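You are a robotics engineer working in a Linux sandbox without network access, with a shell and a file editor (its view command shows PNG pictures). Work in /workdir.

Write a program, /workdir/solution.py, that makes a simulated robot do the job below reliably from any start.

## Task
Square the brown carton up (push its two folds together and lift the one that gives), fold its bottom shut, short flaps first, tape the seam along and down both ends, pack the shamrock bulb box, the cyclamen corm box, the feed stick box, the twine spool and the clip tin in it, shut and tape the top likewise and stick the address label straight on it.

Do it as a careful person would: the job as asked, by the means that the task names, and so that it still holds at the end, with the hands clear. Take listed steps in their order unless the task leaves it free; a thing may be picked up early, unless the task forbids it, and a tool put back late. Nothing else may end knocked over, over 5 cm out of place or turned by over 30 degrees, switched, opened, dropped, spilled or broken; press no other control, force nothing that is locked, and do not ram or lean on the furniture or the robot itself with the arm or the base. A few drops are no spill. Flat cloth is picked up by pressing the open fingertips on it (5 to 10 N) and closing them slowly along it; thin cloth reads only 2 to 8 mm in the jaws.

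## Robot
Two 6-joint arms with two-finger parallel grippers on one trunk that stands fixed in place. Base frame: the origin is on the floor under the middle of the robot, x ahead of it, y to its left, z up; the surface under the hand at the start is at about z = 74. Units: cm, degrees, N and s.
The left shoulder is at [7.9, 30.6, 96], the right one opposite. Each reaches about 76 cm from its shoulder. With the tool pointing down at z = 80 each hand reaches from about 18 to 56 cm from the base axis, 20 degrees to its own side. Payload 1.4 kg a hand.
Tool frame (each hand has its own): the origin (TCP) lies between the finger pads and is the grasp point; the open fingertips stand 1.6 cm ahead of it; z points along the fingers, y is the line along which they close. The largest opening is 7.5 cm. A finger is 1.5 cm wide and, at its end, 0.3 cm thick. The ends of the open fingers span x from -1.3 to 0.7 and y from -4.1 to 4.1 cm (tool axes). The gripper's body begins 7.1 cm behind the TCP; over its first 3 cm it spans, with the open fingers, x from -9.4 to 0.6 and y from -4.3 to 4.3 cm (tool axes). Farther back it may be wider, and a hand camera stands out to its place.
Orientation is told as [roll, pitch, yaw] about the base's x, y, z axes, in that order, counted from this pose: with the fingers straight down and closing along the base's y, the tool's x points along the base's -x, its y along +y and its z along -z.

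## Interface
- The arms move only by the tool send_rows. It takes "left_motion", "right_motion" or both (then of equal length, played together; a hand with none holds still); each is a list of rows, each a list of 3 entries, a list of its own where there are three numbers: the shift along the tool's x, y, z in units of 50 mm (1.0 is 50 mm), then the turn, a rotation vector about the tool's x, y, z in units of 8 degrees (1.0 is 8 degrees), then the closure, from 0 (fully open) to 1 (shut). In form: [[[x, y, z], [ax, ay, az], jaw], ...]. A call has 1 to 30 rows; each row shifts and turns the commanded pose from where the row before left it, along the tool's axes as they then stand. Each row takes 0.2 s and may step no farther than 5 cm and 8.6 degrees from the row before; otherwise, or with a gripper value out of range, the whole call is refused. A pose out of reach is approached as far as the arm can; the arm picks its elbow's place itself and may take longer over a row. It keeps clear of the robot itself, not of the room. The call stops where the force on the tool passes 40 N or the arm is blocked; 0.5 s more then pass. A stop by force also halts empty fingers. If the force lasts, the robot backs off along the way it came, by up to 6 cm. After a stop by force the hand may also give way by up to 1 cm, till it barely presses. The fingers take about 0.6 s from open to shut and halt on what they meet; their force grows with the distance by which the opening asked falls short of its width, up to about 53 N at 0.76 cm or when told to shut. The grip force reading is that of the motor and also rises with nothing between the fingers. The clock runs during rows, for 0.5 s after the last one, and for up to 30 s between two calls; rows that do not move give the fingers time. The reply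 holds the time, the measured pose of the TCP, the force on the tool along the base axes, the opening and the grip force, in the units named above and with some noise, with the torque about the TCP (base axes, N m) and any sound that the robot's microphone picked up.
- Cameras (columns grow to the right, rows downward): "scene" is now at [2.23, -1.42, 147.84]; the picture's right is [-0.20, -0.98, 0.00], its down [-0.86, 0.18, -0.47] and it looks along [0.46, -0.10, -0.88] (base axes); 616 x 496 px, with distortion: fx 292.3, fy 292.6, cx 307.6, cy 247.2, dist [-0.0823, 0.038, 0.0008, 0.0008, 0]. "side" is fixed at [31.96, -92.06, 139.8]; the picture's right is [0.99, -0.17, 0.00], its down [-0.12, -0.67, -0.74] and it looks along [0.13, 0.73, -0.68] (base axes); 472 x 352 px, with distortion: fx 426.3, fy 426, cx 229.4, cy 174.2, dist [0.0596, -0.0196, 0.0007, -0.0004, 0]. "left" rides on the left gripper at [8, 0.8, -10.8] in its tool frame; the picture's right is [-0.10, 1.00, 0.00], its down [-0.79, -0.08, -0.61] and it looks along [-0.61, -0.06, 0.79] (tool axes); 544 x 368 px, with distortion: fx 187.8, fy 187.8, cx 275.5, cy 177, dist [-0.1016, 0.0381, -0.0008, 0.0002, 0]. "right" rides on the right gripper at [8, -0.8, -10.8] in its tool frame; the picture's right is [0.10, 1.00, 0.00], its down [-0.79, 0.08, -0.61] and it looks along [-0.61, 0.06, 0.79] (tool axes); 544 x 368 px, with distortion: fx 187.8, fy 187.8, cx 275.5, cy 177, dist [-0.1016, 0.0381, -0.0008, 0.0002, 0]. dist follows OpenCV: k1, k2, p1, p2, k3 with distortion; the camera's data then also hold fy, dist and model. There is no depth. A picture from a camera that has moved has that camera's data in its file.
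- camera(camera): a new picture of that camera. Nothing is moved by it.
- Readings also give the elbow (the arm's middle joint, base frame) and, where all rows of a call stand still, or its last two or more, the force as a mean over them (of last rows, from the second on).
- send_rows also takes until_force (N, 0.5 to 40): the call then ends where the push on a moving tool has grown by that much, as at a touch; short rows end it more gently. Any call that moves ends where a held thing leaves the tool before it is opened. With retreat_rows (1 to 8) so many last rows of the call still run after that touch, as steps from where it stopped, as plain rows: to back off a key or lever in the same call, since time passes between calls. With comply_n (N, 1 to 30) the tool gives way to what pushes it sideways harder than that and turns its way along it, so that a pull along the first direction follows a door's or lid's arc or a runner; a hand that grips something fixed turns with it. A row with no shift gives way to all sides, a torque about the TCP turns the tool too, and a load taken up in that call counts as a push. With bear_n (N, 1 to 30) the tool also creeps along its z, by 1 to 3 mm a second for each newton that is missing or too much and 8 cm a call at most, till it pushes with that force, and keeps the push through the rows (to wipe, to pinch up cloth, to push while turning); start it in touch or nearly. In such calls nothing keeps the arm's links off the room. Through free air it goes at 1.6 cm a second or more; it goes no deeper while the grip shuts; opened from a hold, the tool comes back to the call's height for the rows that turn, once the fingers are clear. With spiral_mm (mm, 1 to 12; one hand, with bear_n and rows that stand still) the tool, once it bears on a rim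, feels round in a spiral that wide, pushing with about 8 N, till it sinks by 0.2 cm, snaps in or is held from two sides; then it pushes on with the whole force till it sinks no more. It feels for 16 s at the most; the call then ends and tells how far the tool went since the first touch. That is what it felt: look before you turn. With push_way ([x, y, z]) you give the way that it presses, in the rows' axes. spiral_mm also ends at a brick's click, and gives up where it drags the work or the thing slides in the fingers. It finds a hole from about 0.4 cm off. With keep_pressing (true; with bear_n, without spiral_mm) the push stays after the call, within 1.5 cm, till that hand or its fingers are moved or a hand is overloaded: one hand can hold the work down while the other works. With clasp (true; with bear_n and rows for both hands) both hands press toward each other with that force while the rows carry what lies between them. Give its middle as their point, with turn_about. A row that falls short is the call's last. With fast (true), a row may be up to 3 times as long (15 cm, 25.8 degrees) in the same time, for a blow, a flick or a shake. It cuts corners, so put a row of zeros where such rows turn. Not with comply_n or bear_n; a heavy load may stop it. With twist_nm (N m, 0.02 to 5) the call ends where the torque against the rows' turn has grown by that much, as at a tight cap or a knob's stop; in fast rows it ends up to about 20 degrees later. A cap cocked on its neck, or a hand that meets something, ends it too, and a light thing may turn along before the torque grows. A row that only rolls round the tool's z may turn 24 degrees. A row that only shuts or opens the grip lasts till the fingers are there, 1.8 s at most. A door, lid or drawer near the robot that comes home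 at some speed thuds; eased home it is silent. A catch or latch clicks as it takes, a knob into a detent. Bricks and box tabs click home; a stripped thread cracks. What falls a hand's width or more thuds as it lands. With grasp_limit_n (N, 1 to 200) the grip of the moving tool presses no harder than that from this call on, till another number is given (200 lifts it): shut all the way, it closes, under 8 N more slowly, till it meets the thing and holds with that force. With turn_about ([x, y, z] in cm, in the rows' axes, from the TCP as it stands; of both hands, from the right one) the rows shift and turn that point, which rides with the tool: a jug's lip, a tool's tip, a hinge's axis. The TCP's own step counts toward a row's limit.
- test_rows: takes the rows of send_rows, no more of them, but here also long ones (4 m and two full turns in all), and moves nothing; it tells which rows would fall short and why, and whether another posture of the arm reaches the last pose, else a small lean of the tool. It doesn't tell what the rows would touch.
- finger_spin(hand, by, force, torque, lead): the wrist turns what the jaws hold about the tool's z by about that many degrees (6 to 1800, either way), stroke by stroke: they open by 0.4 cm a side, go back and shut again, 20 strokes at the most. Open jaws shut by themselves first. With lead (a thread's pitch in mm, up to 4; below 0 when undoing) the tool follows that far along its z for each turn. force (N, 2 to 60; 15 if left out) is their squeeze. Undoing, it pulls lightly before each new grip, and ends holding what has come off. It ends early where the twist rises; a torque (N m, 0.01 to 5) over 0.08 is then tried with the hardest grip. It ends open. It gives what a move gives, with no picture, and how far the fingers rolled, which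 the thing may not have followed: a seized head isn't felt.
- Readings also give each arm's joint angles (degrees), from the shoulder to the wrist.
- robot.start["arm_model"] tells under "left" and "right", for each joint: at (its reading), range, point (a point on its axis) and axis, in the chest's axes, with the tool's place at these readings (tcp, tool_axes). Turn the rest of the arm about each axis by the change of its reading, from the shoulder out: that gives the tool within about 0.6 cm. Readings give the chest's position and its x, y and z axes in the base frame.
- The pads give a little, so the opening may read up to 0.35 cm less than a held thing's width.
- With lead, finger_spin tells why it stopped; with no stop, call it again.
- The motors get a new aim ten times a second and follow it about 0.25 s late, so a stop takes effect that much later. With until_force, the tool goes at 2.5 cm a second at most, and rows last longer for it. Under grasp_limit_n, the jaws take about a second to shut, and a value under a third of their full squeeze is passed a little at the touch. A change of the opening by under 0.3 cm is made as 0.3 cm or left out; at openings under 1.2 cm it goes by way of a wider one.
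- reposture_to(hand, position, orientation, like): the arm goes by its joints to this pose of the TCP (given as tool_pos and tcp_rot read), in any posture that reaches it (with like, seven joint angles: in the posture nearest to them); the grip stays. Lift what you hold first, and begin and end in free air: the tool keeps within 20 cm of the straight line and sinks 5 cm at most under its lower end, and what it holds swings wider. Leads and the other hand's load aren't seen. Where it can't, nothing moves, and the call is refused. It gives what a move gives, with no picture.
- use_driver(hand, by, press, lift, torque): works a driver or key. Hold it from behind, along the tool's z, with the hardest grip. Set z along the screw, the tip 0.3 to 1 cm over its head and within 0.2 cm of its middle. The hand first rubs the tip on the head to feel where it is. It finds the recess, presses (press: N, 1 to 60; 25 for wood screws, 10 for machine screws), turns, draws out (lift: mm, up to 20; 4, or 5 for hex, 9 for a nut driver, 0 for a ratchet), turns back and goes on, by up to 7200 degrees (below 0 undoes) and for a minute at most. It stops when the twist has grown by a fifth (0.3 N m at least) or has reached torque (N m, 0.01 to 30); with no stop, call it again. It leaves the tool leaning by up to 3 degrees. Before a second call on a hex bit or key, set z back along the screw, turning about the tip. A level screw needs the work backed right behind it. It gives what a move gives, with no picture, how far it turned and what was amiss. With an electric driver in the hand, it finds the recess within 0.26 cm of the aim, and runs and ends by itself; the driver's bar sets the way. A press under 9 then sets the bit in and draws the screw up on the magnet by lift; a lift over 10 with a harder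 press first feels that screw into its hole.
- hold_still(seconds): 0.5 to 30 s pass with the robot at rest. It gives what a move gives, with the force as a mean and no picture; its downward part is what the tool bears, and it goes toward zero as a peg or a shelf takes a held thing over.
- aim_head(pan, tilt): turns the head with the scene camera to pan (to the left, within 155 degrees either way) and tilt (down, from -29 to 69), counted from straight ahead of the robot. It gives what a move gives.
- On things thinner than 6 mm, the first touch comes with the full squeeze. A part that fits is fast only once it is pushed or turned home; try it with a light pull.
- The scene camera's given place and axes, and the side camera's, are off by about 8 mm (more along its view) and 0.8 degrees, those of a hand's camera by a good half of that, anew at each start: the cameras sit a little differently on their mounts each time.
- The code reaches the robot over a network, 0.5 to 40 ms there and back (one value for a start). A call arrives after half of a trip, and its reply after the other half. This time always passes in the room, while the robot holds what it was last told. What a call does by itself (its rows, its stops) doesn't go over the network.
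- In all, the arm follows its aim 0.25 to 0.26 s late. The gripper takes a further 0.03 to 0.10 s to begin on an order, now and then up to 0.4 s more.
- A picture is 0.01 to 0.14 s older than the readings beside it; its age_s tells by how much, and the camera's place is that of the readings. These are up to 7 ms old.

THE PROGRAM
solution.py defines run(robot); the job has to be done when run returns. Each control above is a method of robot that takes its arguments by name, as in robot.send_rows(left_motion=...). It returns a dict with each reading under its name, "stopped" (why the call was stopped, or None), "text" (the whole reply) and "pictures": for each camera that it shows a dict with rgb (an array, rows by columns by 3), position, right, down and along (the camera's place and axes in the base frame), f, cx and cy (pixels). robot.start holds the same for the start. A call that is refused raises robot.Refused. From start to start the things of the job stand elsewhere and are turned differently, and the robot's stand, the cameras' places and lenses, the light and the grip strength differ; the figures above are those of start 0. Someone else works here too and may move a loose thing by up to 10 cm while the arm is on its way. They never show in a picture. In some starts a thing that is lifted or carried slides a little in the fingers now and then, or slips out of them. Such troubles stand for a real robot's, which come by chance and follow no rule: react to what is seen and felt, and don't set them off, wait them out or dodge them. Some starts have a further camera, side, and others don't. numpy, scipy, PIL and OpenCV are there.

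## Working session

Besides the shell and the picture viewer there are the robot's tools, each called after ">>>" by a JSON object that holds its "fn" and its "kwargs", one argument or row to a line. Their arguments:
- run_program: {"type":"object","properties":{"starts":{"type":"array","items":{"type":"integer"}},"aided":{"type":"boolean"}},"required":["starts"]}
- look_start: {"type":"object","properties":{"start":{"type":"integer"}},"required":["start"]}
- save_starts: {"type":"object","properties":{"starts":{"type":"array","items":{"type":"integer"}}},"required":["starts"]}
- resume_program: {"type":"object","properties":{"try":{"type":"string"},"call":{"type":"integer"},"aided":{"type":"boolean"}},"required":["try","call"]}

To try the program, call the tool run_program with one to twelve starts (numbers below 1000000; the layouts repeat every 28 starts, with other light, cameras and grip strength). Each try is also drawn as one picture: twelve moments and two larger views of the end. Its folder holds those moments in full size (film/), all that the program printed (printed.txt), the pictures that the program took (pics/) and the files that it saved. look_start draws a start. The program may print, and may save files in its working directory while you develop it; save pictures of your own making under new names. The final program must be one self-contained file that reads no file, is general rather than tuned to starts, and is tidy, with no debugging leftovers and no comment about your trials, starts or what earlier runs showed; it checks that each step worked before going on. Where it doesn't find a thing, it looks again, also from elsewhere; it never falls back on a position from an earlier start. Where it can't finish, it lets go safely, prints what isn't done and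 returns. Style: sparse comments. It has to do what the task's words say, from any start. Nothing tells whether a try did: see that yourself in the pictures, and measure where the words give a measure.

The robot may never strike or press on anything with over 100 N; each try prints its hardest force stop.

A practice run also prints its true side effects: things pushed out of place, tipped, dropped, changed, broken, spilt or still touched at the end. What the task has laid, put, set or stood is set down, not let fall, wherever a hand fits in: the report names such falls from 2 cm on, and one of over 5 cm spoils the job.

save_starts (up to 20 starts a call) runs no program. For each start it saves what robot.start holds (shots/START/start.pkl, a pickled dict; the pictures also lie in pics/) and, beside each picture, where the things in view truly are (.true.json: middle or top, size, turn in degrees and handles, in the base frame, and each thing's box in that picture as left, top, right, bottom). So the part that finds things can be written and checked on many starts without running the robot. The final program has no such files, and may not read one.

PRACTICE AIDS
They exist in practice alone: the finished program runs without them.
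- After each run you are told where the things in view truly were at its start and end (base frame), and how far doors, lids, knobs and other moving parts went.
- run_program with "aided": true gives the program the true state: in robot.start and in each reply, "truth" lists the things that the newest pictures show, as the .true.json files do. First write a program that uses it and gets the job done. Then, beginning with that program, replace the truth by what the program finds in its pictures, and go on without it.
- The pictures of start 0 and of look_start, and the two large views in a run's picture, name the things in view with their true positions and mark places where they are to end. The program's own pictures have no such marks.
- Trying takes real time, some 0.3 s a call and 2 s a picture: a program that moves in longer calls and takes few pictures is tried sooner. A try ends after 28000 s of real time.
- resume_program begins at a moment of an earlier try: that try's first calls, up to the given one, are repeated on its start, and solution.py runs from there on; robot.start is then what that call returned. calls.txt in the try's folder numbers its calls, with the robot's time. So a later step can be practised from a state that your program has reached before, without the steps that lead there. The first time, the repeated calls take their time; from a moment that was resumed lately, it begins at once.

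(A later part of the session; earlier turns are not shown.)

```bash
cd /workdir; wc -l src/*; cat src/a_kin.py src/b_rig.py
```

```text
  142 src/a_kin.py
  212 src/b_rig.py
   46 src/c_shape.py
  146 src/d_plan.py
   98 src/e_things.py
  309 src/f_see.py
  140 src/g_eyes.py
  214 src/h_square.py
  106 src/i_fold.py
  117 src/j_tape.py
  191 src/k_pack.py
   42 src/l_label.py
   89 src/m_job.py
 1852 total
from functools import lru_cache, partial
from itertools import product

import numpy as np
import cv2
from scipy.optimize import least_squares
from scipy.spatial.distance import cdist
from scipy.spatial.transform import Rotation

HANDS = ("left", "right")
X, Y, Z = np.eye(3)
DOWN = np.diag([-1.0, 1.0, -1.0])


def vec(*a):
    return np.array(a, float)


def unit(v):
    v = np.asarray(v, float)
    return v / np.linalg.norm(v)


def turn(axis, degrees):
    return Rotation.from_rotvec(unit(axis) * np.radians(degrees)).as_matrix()


def rpy(roll, pitch, yaw):
    return Rotation.from_euler("xyz", [roll, pitch, yaw], degrees=True).as_matrix() @ DOWN


def to_rpy(R):
    return Rotation.from_matrix(R @ DOWN).as_euler("xyz", degrees=True)


def rotvec(R):
    return np.degrees(Rotation.from_matrix(R).as_rotvec())


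def from_rotvec(v):
    return Rotation.from_rotvec(np.radians(v)).as_matrix()


def aim(z, x):
    """Tool axes with the fingers along z and the camera's side toward x."""
    z = unit(z)
    x = unit(np.asarray(x, float) - z * np.dot(x, z))
    return np.column_stack([x, cross(z, x), z])


def cross(a, b):
    return np.array([a[1] * b[2] - a[2] * b[1], a[2] * b[0] - a[0] * b[2], a[0] * b[1] - a[1] * b[0]])


def sin(degrees):
    return np.sin(np.radians(degrees))


def cos(degrees):
    return np.cos(np.radians(degrees))


def heading(degrees):
    return vec(cos(degrees), sin(degrees), 0)


def bearing(v):
    return np.degrees(np.arctan2(v[1], v[0]))


def wrap(a, period=360.0):
    return (a + period / 2) % period - period / 2


# Arm: base yaw, three parallel pitch joints, a side bend and a roll.
UPPER, FORE, FORE_BEND, WRIST, HAND, HAND_SIDE = 26.4, 25.22, 13.76, 7.4, 16.65, 4.42
LIMITS = np.array([[-148, 173], [-88, 118], [2, 175], [-88, 88], [-88, 88], [-118, 118]], float)


def shoulder(hand):
    return vec(6, 30 if hand == "left" else -30, 96)


def solve_arm(hand, p, R):
    """Joint angles, their least margin to a limit (degrees) and the elbow and wrist places."""
    w = p - R @ vec(HAND_SIDE, 0, HAND) - shoulder(hand)
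    q1 = np.arctan2(w[1], w[0])
    u, n = vec(np.cos(q1), np.sin(q1), 0), vec(-np.sin(q1), np.cos(q1), 0)
    z = R[:, 2]
    pitch = np.arctan2(z @ u, z[2]) % (2 * np.pi)
    q5 = np.arcsin(np.clip(z @ n, -1, 1))
    x0 = u * np.cos(pitch) - Z * np.sin(pitch)
    q6 = np.arctan2(R[:, 0] @ cross(z, x0), R[:, 0] @ x0)
    r, h = w @ u - WRIST * np.sin(pitch) - 2.0, w[2] - WRIST * np.cos(pitch)
    d = np.hypot(r, h)
    c = (d * d - UPPER**2 - FORE**2) / (2 * UPPER * FORE)
    bend = np.arccos(np.clip(c, -1, 1))
    q2 = np.arctan2(r, h) - np.arctan2(FORE * np.sin(bend), UPPER + FORE * np.cos(bend))
    q = np.degrees([q1, q2, bend, 0, q5, q6])
    q[2] += FORE_BEND
    q[3] = wrap(np.degrees(pitch) - q[1] - q[2])
    low, high = q - LIMITS[:, 0], LIMITS[:, 1] - q
    low[0] = high[0] = 140 - abs(q[0])
    low[2] = np.degrees(bend) - 10 if c < 1 else -10 - 100 * (c - 1)
    elbow = shoulder(hand) + u * (2 + UPPER * np.sin(q2)) + Z * UPPER * np.cos(q2)
    return q, min(low.min(), high.min()), elbow, shoulder(hand) + u * (r + 2) + Z * h


def margin(hand, p, R):
    return solve_arm(hand, np.asarray(p, float), R)[1]


def chain(hand, q):
    """Points on the joint axes, the axes, and the tool's pose."""
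    q = np.radians(q)
    u, n = vec(np.cos(q[0]), np.sin(q[0]), 0), vec(-np.sin(q[0]), np.cos(q[0]), 0)
    pitch = q[1] + q[2] + q[3]
    upper, fore, wrist = (u * np.sin(a) + Z * np.cos(a) for a in (q[1], q[1] + q[2] - np.radians(FORE_BEND), pitch))
    points = shoulder(hand) + np.cumsum([0 * u, 2 * u, UPPER * upper, FORE * fore, WRIST * wrist, 0 * u], 0)
    x0 = u * np.cos(pitch) - Z * np.sin(pitch)
    z = wrist * np.cos(q[4]) + n * np.sin(q[4])
    y0 = n * np.cos(q[4]) - wrist * np.sin(q[4])
    x, y = x0 * np.cos(q[5]) + y0 * np.sin(q[5]), y0 * np.cos(q[5]) - x0 * np.sin(q[5])
    return points, np.array([Z, n, n, n, -x0, z]), points[4] + HAND_SIDE * x + HAND * z, np.column_stack([x, y, z])


def joint_torques(hand, q, point, force):
    points, axes, _, _ = chain(hand, q)
    return (np.cross(point - points, force) * axes).sum(1) / 100


def reachable(hand, p, R, point=np.zeros(3)):
    """The pose itself or, beyond the joints' range, the nearest one that keeps the tool's point in place."""
    q, spare = solve_arm(hand, p, R)[:2]
    if spare >= 5:
        return p, R
    low, high = LIMITS[:, 0] + vec(15, 5.5, 27.5, 5.5, 5.5, 5.5), LIMITS[:, 1] - 5.5

    def miss(q):
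        at, axes = chain(hand, q)[2:]
        return np.r_[8 * (at + axes @ point - p - R @ point), rotvec(R.T @ axes)]
    return chain(hand, least_squares(miss, np.clip(q, low + 0.1, high - 0.1), bounds=(low, high), xtol=1e-4).x)[2:]


class Failed(Exception):
    pass


# Ranges of log(green / red), log(green / blue) and log brightness, counted from the table's colour.
COLOURS = {
    "table": ((-0.12, 0.11), (-0.15, 0.15), (-1.6, 0.45)),
    "green": ((0.12, 1.0), (-0.08, 0.7), (-2.0, 0.6)),
    "pink": ((-1.5, -0.38), (-1.2, -0.27), (-1.5, 1.0)),
    "blue": ((-0.14, 0.8), (-1.3, -0.32), (-2.0, 0.8)),
    "yellow": ((-0.4, -0.1), (0.25, 2.0), (-1.2, 0.9)),
    "tan": ((-0.58, -0.3), (0.0, 0.36), (-1.0, 0.7)),
    "white": ((-0.36, -0.12), (-0.34, -0.03), (0.15, 1.2)),
    "grey": ((-0.36, -0.05), (-0.5, -0.14), (-3.0, 1.2)),
    "card": ((-0.62, -0.24), (-0.08, 0.42), (-1.3, 0.6)),
    "tape": ((-1.2, -0.45), (0.42, 2.0), (-1.6, 0.5)),
    "red": ((-3.0, -0.85), (-0.6, 0.3), (-2.0, 0.5)),
    "warm": ((-3.0, -0.4), (-0.7, 2.0), (-2.0, 1.0)),
}


class Camera:
    def __init__(self, data):
        self.rgb = np.ascontiguousarray(data["rgb"])
        self.pos = np.array(data["position"], float)
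        axes = np.column_stack([data["right"], data["down"], data["along"]])
        self.R = Rotation.from_matrix(axes).as_matrix()
        self.K = np.array([[data["f"], 0, data["cx"]], [0, data.get("fy", data["f"]), data["cy"]], [0, 0, 1]])
        self.dist = np.array(data.get("dist", np.zeros(5)), float)
        self.smooth = cv2.GaussianBlur(self.rgb.astype(np.float32), (0, 0), 0.7) + 4
        red, green, blue = cv2.split(np.log(self.smooth))
        tone = np.dstack([green - red, green - blue, (red + green + blue) / 3])
        table = tone[(np.abs(tone[..., 0] - 0.23) < 0.13) & (np.abs(tone[..., 1] - 0.22) < 0.12) & (tone[..., 2] > 4)]
        self.tone = tone - (np.median(table, 0) if len(table) > 3000 else (0.23, 0.21, 4.9))

    def mask(self, *colours):
        return np.any([self.printed() if name == "print" else cv2.inRange(self.tone, *zip(*COLOURS[name])) for name in colours], 0)

    def printed(self):
        """Fine white print on green, which blurs to the table's colour."""
        light, table = self.tone[..., 2], self.mask("table")
        grain = cv2.GaussianBlur(np.abs(light - cv2.medianBlur(light, 5)), (0, 0), 1.5)
        return table & (light > -0.25) & (grain > 0.012 + 1.5 * np.median(grain[table]))

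    def project(self, points):
        c = (np.asarray(points, float) - self.pos) @ self.R
        depth = np.maximum(c[..., 2], 1e-3)
        x, y = np.clip(c[..., 0] / depth, -4, 4), np.clip(c[..., 1] / depth, -4, 4)
        k1, k2, p1, p2, k3 = self.dist
        r2 = x * x + y * y
        k = np.polyval([k3, k2, k1, 1], np.minimum(r2, 4))
        u = x * k + 2 * p1 * x * y + p2 * (r2 + 2 * x * x)
        v = y * k + p1 * (r2 + 2 * y * y) + 2 * p2 * x * y
        return np.stack([u * self.K[0, 0] + self.K[0, 2], v * self.K[1, 1] + self.K[1, 2]], -1)

    def rays(self, pixels):
        px = np.asarray(pixels, float)
        stop = (cv2.TERM_CRITERIA_COUNT, 20, 0)
        xy = cv2.undistortPointsIter(px.reshape(-1, 1, 2), self.K, self.dist, None, None, stop).reshape(px.shape)
        return np.concatenate([xy, np.ones(px.shape[:-1] + (1,))], -1) @ self.R.T

    def on_plane(self, pixels, point, normal=Z):
        if np.ndim(point) == 0:
            point = Z * point
        d = self.rays(pixels)
        return self.pos + d * (((point - self.pos) @ normal) / (d @ normal))[..., None]

    def cast(self, points, z):
        """Where the points appear on a level plane."""
        d = points - self.pos
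        return self.pos + d * ((z - self.pos[2]) / np.minimum(d[..., 2:], -0.5))


GIVE = np.degrees(1 / vec(80, 80, 80, 10, 10, 10))
NO_PUSH = (np.zeros(3), np.zeros(3))


class Arm:
    """One arm's errors (joint zeros, base shift, camera mount) and the load that bends it."""

    def __init__(self, hand):
        self.hand = hand
        self.errors = np.zeros(15)
        self.loads = {}

    def true_pose(self, p, R, errors=None):
        errors = self.errors if errors is None else errors
        _, _, p, R = chain(self.hand, solve_arm(self.hand, p, R)[0] + errors[:6])
        return p + errors[6:9], R

    def joints(self, p, R):
        return solve_arm(self.hand, p - self.errors[6:9], R)[0]

    def command(self, p, R, push):
        """The pose to ask for so that the tool comes to p, R, pushing with (force, point in the tool)."""
        q = self.joints(p, R)
        torque = np.zeros(6)
        for force, point in list(self.loads.values()) + [(-push[0], push[1])]:
            torque += joint_torques(self.hand, q, p - self.errors[6:9] + R @ point, force)
        return chain(self.hand, q - self.errors[:6] - GIVE * torque)[2:]

    def reach(self, p, R, push=NO_PUSH):
        """How many degrees the nearest joint stays from its limit."""
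        plain = margin(self.hand, p - self.errors[6:9], R)
        return plain if plain < -5 else min(plain + 6, margin(self.hand, *self.command(p, R, push)))


class Rig:
    """Turns way points in true coordinates into rows."""

    def __init__(self, robot):
        self.robot = robot
        self.last = robot.start
        self.arms = {h: Arm(h) for h in HANDS}
        self.head_error = np.zeros(6)
        self.cmd = {h: self.reading(h) for h in HANDS}
        self.goal = {}
        for h in HANDS:
            self.sync(h, 0.0)

    def sync(self, hand, jaw=None):
        self.goal[hand] = [*self.pose(hand), self.goal[hand][2] if jaw is None else jaw, NO_PUSH]

    def reading(self, hand):
        return np.array(self.last[hand + "_tool_pos"], float), rpy(*self.last[hand + "_tcp_rot"])

    def pose(self, hand):
        return self.arms[hand].true_pose(*self.reading(hand))

    def opening(self, hand):
        return self.last[hand + "_opening"]

    def force(self, hand):
        return np.array(self.last.get(hand + "_mean force", self.last[hand + "_ft_force"]), float)

    def look(self, name):
        cam = Camera(self.robot.camera(camera=name)["pictures"][name])
        cam.name, cam.given = name, (cam.pos, cam.R)
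        if name in HANDS:
            cam.reading, cam.opening = self.reading(name), self.opening(name)
        return self.place(cam)

    def place(self, cam, errors=None):
        pos, R = cam.given
        if cam.name in HANDS:
            errors = self.arms[cam.name].errors if errors is None else errors
            p0, R0 = cam.reading
            p1, R1 = self.arms[cam.name].true_pose(p0, R0, errors)
            cam.pos = p1 + R1 @ (R0.T @ (pos - p0) + errors[12:])
            cam.R = R1 @ from_rotvec(errors[9:12]) @ R0.T @ R
        elif cam.name == "scene":
            errors = self.head_error if errors is None else errors
            cam.pos, cam.R = pos + R @ errors[3:], R @ from_rotvec(errors[:3])
        return cam

    def wait(self, seconds):
        self.last = self.robot.hold_still(seconds=seconds)

    def head(self, pan, tilt):
        self.last = self.robot.aim_head(pan=float(pan), tilt=float(tilt))

    def follow(self, paths, step=3.0, spin=7.0, **options):
        """paths: for each hand a list of (position, axes, jaw, push); None keeps the value before."""
        now = {h: self.goal[h] for h in paths}
        tracks = {h: [] for h in paths}
        for i in range(max(map(len, paths.values()))):
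            goal, count = {}, 1
            for h, path in paths.items():
                given = (tuple(path[i]) if i < len(path) else ()) + (None,) * 4
                goal[h] = [now[h][k] if given[k] is None else given[k] for k in range(4)]
                far = max(np.linalg.norm(goal[h][0] - now[h][0]), np.linalg.norm(goal[h][0] - now[h][0] + 0.4 * (goal[h][3][0] - now[h][3][0]))) / step
                round_ = np.linalg.norm(rotvec(now[h][1].T @ goal[h][1])) / spin
                count = max(count, int(np.ceil(max(far, round_) - 1e-6)))
            for h in paths:
                (p0, R0, _, f0), (p1, R1, jaw, f1) = now[h], goal[h]
                twist = rotvec(R0.T @ R1)
                for s in np.arange(1, count + 1) / count:
                    push = (f0[0] + (f1[0] - f0[0]) * s, f1[1] if f1[0].any() else f0[1])
                    tracks[h].append([p0 + (p1 - p0) * s, R0 @ from_rotvec(twist * s), jaw, push])
                now[h] = goal[h]
        return self.play(tracks, options)

    def play(self, tracks, options):
        rows = {h: [] for h in tracks}
        at = {h: self.cmd[h] for h in tracks}
        for i in range(len(next(iter(tracks.values())))):
            to = {h: reachable(h, *self.arms[h].command(t[i][0], t[i][1], t[i][3]), t[i][3][1]) for h, t in tracks.items()}
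            twist = {h: rotvec(at[h][1].T @ to[h][1]) for h in tracks}
            count = int(max(max(np.linalg.norm(to[h][0] - at[h][0]) / 4.9, np.linalg.norm(twist[h]) / 8.4) for h in tracks)) + 1
            for h in tracks:
                shift = (to[h][0] - at[h][0]) / count
                for k in range(count):
                    R = at[h][1] @ from_rotvec(twist[h] * k / count)
                    rows[h].append([(R.T @ shift / 5).tolist(), (twist[h] / count / 8).tolist(), float(tracks[h][i][2])])
            at = to
        total = len(next(iter(rows.values())))
        chunk = int(np.ceil(total / np.ceil(total / 30)))
        for i in range(0, total, chunk):
            self.last = self.robot.send_rows(**{h + "_motion": r[i:i + chunk] for h, r in rows.items()}, **options)
            if self.last["stopped"] or "out of reach" in self.last["text"]:
                for h in tracks:
                    self.cmd[h] = self.reading(h)
                    self.sync(h, rows[h][i:i + chunk][-1][2])
                return False
        for h in tracks:
            self.cmd[h], self.goal[h] = at[h], tracks[h][-1]
        return True

    def move(self, hand, p=None, R=None, jaw=None, push=None, **options):
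        return self.follow({hand: [(p, R, jaw, push)]}, **options)
```

```bash
cd /workdir; cat src/c_shape.py src/d_plan.py src/e_things.py
```

```text
def edge_points(corners, closed=False, step=1.0):
    corners = np.array(list(corners) + [corners[0]] * closed, float)
    return np.vstack([np.linspace(a, b, int(np.linalg.norm(b - a) / step) + 2) for a, b in zip(corners, corners[1:])])


@lru_cache(64)
def hand_points(opening):
    """Points on the fingers, and on the rest of the hand, in the tool's frame."""
    fingers, body = [], []
    for side in (-1, 1):
        for inner in (0, 1):
            outline = [(0.7, 2.8, -6), (0.7, 2.8, -4.7), (0.7, 0.3, 1.6), (-0.6, 0.3, 1.6), (-3, 1.2, -1.2), (-6.5, 2.4, -4), (-9.4, 2.8, -5.3)]
            fingers.append(edge_points([(x, side * (opening / 2 + y * (1 - inner)), z) for x, y, z in outline], True))
    for z in (-6, -8.4):
        body.append(edge_points([(0.6, 4.5, z), (-9.4, 4.5, z), (-9.4, -4.5, z), (0.6, -4.5, z)], True, 1.5))
    ring = np.radians(np.arange(0, 360, 45))
    for z in (-10.5, -13, -16, -19):
        body.append(np.column_stack([2.9 * np.cos(ring) - HAND_SIDE, 2.9 * np.sin(ring), z + 0 * ring]))
    body.append(edge_points([(-1.5, 0, -12.2), (8, 0, -12.2)]))
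    for y in (-1.9, 1.9):
        body.append([(7.3, y, -12), (8.9, y, -10.4), (10.5, y, -12), (8.9, y, -13.6)])
    return np.vstack(fingers), np.vstack(body)


def arm_balls(hand, q):
    """Middles and radii of balls that cover the arm from the elbow to the wrist."""
    points, axes = chain(hand, q)[:2]
    along = (points[3] - points[2]) / FORE
    crook = points[2] + along * 4.5 + cross(along, axes[2]) * 4.8
    middles = np.vstack([np.linspace(points[1], points[2], 5), np.linspace(crook, points[3], 6), points[4], points[4] + axes[4] * 4.5])
    return middles, vec(4.5, 4.5, 4.5, 4.5, 5.5, 5.3, 4.2, 3.7, 3.5, 3.5, 4, 3.3, 3.3)


class Box:
    def __init__(self, middle, axes, size, name=""):
        self.middle, self.axes, self.half, self.name = np.array(middle, float), axes, np.array(size, float) / 2, name

    def distance(self, points):
        d = np.abs((points - self.middle) @ self.axes) - self.half
        return np.linalg.norm(np.maximum(d, 0), axis=-1) + np.minimum(d.max(-1), 0)

    def corners(self):
        signs = np.array([(i, j, k) for i in (-1, 1) for j in (-1, 1) for k in (-1, 1)])
        return self.middle + (signs * self.half) @ self.axes.T


TIP = vec(0, 0, 1.6)
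PLATFORM = Box((0, 0, 76), np.eye(3), (32, 100, 20))
MAST = Box((0, 0, 115), np.eye(3), (8, 8, 70))
LOWEST = vec(-115, -80, 27, -80, -79, -109)
HIGHEST = vec(115, 108, 166, 80, 79, 109)


class Room:
    """What the arms have to keep clear of, and free paths among it."""

    def __init__(self, rig):
        self.rig = rig
        self.boxes = {}
        self.held = {h: np.zeros((0, 3)) for h in HANDS}
        self.rng = np.random.default_rng(0)

    def forget(self, name):
        self.boxes = {key: box for key, box in self.boxes.items() if not key.startswith(name)}

    def checker(self, hand, opening, skip=(), extra=(), other=None):
        """A function that gives, for true joint angles, the arm's points and their gaps."""
        name = HANDS[hand == "left"]
        own = np.vstack([*hand_points(opening), self.held[hand]])
        boxes = [b for key, b in self.boxes.items() if not key.startswith(tuple(skip))] + [PLATFORM, MAST, *extra]
        axes = np.hstack([b.axes for b in boxes])
        middles = np.hstack([b.middle @ b.axes for b in boxes])
        halves = np.hstack([b.half for b in boxes])
        balls, radii = shoulder(hand) - np.outer([2, 8], Z), vec(5, 5)
        for p, R, jaw, *_ in [self.rig.goal[name]] if other is None else other:
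            arm, thick = arm_balls(name, self.rig.arms[name].joints(p, R))
            rest = np.vstack([np.vstack(hand_points(7.5 * (1 - jaw)))[::3], self.held[name]]) @ R.T + p
            balls, radii = np.vstack([balls, arm, rest]), np.r_[radii, thick + 1.5, np.full(len(rest), 1.5)]
        shift = self.rig.arms[hand].errors[6:9]

        def gaps(q):
            p, R = chain(hand, q)[2:]
            arm, thick = arm_balls(hand, q)
            points = np.vstack([arm[5:], own @ R.T + p]) + shift
            thick = np.r_[thick[5:], np.zeros(len(own))]
            d = (np.abs(points @ axes - middles) - halves).reshape(len(points), -1, 3)
            d = np.sqrt((np.maximum(d, 0) ** 2).sum(-1)) + np.minimum(d.max(-1), 0)
            return points, np.minimum(d.min(1), (cdist(points, balls) - radii).min(1)) - thick
        return gaps

    def gap(self, hand, p, R, opening=7.5, **more):
        return self.checker(hand, opening, **more)(self.rig.arms[hand].joints(p, R))[1].min()

    def ease(self, hand, tip, R, point=TIP, opening=0.0, stiff=(1, 1, 1), near=None, wanted=2.0, slope=0.3, play=90, **more):
        """Turns the hand about its working point, as little as reach and clearance ask. Gives p, R and a cost."""
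        gaps, arm = self.checker(hand, opening, **more), self.rig.arms[hand]
        ends = point + np.outer([-0.5, 0.5], Y) * opening

        def faults(v):
            axes = R @ from_rotvec(v)
            p = tip - axes @ point
            q, spare = solve_arm(hand, p - arm.errors[6:9], axes)[:2]
            points, d = gaps(q)
            away = cdist(points, ends @ axes.T + p).min(1)
            short = np.maximum(np.minimum(wanted, slope * (away - 2.5)) - d, 0) * (away > 1.5)
            asked = q - arm.errors[:6]
            limits = np.maximum(np.r_[LOWEST + 7 - asked, asked - HIGHEST + 7, 8 - spare], 0)
            smooth = 0 * v if near is None else rotvec(near.T @ axes) * 0.06
            return np.r_[v * stiff * 0.05, max(np.hypot(*v[:2]) - play, 0) * 0.5, smooth, limits * 0.5, 2.5 * short.max(), 0.5 * np.linalg.norm(short)]

        first = np.zeros(3) if near is None else rotvec(R.T @ near) * (np.array(stiff) < 5)
        fit = least_squares(lambda u: faults(u - 1000), first + 1000, diff_step=3e-4, x_scale=10, max_nfev=15, ftol=3e-3)
        R = R @ from_rotvec(fit.x - 1000)
        return tip - R @ point, R, fit.cost

    def stroke(self, hand, tips, choices, scenes=None, others=None, after=None, **more):
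        """Poses along a working point's path, from the best of several nominal orientations (one, or one a step)."""
        best = (np.inf, None)
        for choice in choices:
            poses, cost, near = [], 0, after
            for i, tip in enumerate(tips):
                here = dict(more, **({"extra": scenes[i]} if scenes else {}), **({"other": [others[i]]} if others else {}))
                p, near, part = self.ease(hand, tip, choice if np.ndim(choice) == 2 else choice[i], near=near, **here)
                poses.append((p, near))
                cost += part / len(tips)
                if cost > best[0]:
                    break
            else:
                best = (cost, poses)
        self.cost = best[0]
        return best[1]

    def path(self, hand, q0, q1, gap, wanted):
        """Joint angles along a way that keeps the wanted gap, or as much of it as the two ends allow."""
        zero = self.rig.arms[hand].errors[:6]
        low, high = np.minimum(LOWEST + zero, np.minimum(q0, q1)), np.maximum(HIGHEST + zero, np.maximum(q0, q1))
        weight = vec(1, 1, 0.8, 0.45, 0.35, 0.3)
        ends = [(q, min(wanted, gap(q)) - 0.25) for q in (q0, q1)]

        def length(a, b):
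            return np.linalg.norm((a - b) * weight, axis=-1)

        def free(a, b):
            count = int(length(a, b) / 1.5) + 2
            for i in self.rng.permutation(count):
                q = a + (b - a) * i / (count - 1)
                if gap(q) < min([wanted] + [g + 0.06 * wanted * length(q, e) for e, g in ends]):
                    return False
            return True

        route = [q0, q1] if free(q0, q1) else None
        trees = [[[q0]], [[q1]]]
        for attempt in range(1200):
            if route:
                break
            tree, other = trees[attempt % 2], trees[1 - attempt % 2]
            target = np.clip(q0 + (q1 - q0) * self.rng.random(6) + self.rng.normal(size=6) * (8 + attempt / 15) / weight, low, high)
            near = min(tree, key=lambda branch: length(branch[-1], target))
            target = near[-1] + (target - near[-1]) * min(1, self.rng.uniform(4, 30) / (length(near[-1], target) + 1e-9))
            if free(near[-1], target):
                tree.append(near + [target])
                near = min(other, key=lambda branch: length(branch[-1], target))
                if free(target, near[-1]):
                    route = (tree[-1] + near[::-1])[::1 - 2 * (attempt % 2)]
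        if not route and wanted > 0.7:
            return self.path(hand, q0, q1, gap, wanted / 2)
        if not route:
            raise Failed(f"no free way for the {hand} arm")
        for _ in range(40 if len(route) > 2 else 0):
            if len(route) > 2:
                i, j = np.sort(self.rng.choice(len(route) - 1, 2, replace=False))
                a, b = (route[k] + (route[k + 1] - route[k]) * self.rng.random() for k in (i, j))
                if free(a, b):
                    route = route[:i + 1] + [a, b] + route[j + 1:]
        along = np.r_[0, np.cumsum([max(length(a, b), np.abs(a - b).max() * 0.5) + 1e-9 for a, b in zip(route, route[1:])])]
        stations = np.linspace(0, along[-1], int(along[-1] / 3) + 2)[1:]
        return np.column_stack([np.interp(stations, along, column) for column in np.array(route).T])

    def travel(self, hand, p, R, jaw=None, wanted=3.0, **more):
        rig, arm = self.rig, self.rig.arms[hand]
        jaw = rig.goal[hand][2] if jaw is None else jaw
        near, R = reachable(hand, p - arm.errors[6:9], R)
        if np.linalg.norm(near + arm.errors[6:9] - p) > 2:
            raise Failed(f"the {hand} arm does not reach {np.round(p)}")
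        p = near + arm.errors[6:9]
        gaps = self.checker(hand, max(rig.opening(hand), 7.5 * (1 - jaw)), **more)
        route = self.path(hand, arm.joints(*rig.goal[hand][:2]), arm.joints(p, R), lambda q: gaps(q)[1].min(), wanted)
        poses = [chain(hand, q)[2:] for q in route]
        if not rig.follow({hand: [(at + arm.errors[6:9], axes, jaw, NO_PUSH) for at, axes in poses]}, step=4.8, spin=8.3):
            raise Failed(f"the {hand} arm was stopped on its way: {rig.last['stopped']}")


TABLE = 74.0
LONG, WIDE, CARD, FLAP = 24.35, 17.35, 0.35, 8.6
RIM = (5.1, 4.7)


class Carton:
    """Axes: along the seam, across it, and from bottom to top. Walls 0 and 2 are the long ones; end 0 is the bottom."""

    def __init__(self, middle, axes, shear=90.0, flaps=None):
        self.middle, self.axes, self.shear = np.array(middle, float), axes, shear
        self.flaps = np.zeros((2, 4)) if flaps is None else np.array(flaps, float)

    def but(self, **changes):
        return Carton(**dict(vars(self), **changes))

    def wall(self, i):
        """Middle, direction, outward normal and length."""
        a, b, h = self.axes.T
        side, sign = a * cos(self.shear) - b * sin(self.shear), 1 if i < 2 else -1
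        if i % 2:
            return self.middle + sign * a * LONG / 2, side, sign * cross(h, side), WIDE
        return self.middle - sign * side * WIDE / 2, a, sign * b, LONG

    def flap(self, end, i, angle=None):
        """Hinge middle, hinge direction, direction toward the free edge and outward normal."""
        middle, along, out, _ = self.wall(i)
        up, angle = self.axes[:, 2] * (2 * end - 1), self.flaps[end, i] if angle is None else angle
        return middle + up * RIM[i % 2], along, up * cos(angle) - out * sin(angle), out * cos(angle) + up * sin(angle)

    def panels(self, without=()):
        boxes = []
        for i in range(4):
            middle, along, out, length = self.wall(i)
            boxes.append(Box(middle, np.column_stack([along, self.axes[:, 2], out]), (length + CARD, 2 * RIM[i % 2], CARD)))
            for end in (0, 1):
                if (end, i) not in without:
                    hinge, along, way, out = self.flap(end, i)
                    boxes.append(Box(hinge + way * FLAP / 2, np.column_stack([along, way, out]), (length - CARD, FLAP, CARD)))
        return boxes

    def corners(self):
        return np.vstack([b.corners() for b in self.panels()])

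    def on_table(self, lift=0.0):
        return self.but(middle=self.middle + Z * (TABLE + lift - self.corners()[:, 2].min()))

    def folded(self, angles):
        flaps = self.flaps.copy()
        flaps[self.upper, list(angles)] = list(angles.values())
        return self.but(flaps=flaps)

    def frame(self):
        """Level directions to the right along the seam and away from the robot, and the middle of the shut upper face."""
        ex = unit(self.axes[:, 0] * vec(1, 1, 0))
        return ex, cross(Z, ex), self.middle + Z * (RIM[0] + CARD / 2)

    def sides(self):
        """The near and the far long wall."""
        return (0, 2) if self.axes[:, 1] @ self.frame()[1] < 0 else (2, 0)

    @property
    def upper(self):
        return int(self.axes[2, 2] > 0)


def lying_carton(foot, ex, shear):
    """foot: the middle of the wall that lies on the table."""
    middle = vec(*foot[:2], TABLE + CARD / 2) + (ex * cos(shear) + Z * sin(shear)) * WIDE / 2
    return Carton(middle, np.column_stack([ex, -Z, cross(Z, ex)]), shear)


class Item:
    def __init__(self, name, middle, yaw, size):
        self.name, self.middle, self.yaw, self.size = name, np.array(middle, float), yaw, np.array(size, float)
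        self.round = size[0] == size[1]

    def at(self, place, yaw, floor=TABLE):
        return Item(self.name, vec(*place[:2], floor + self.size[2] / 2), yaw, self.size)

    def box(self):
        return Box(self.middle, turn(Z, self.yaw), self.size)

    def rim(self):
        if self.round:
            return self.middle + np.array([heading(a) for a in range(0, 360, 30)]) * self.size[0] / 2
        return edge_points(self.box().corners()[[0, 2, 6, 4]] + Z * self.size[2] / 2, True, 1.5)

    def yaws(self):
        return self.yaw + np.arange(0, 360, 20 if self.round else 180)

    def grip(self, yaw, lean, bank=0.0):
        """The fingers lean toward the yaw, and bank sideways."""
        way = heading(yaw)
        R = turn(way, bank) @ aim(way * sin(lean) - Z * cos(lean), -way)
        height = max(self.size[2] / 2 - 0.9, 2.1 - self.size[2] / 2)
        return self.middle + Z * height - way * (0.4 if self.round else 1.1) * sin(lean) / sin(33), R
```

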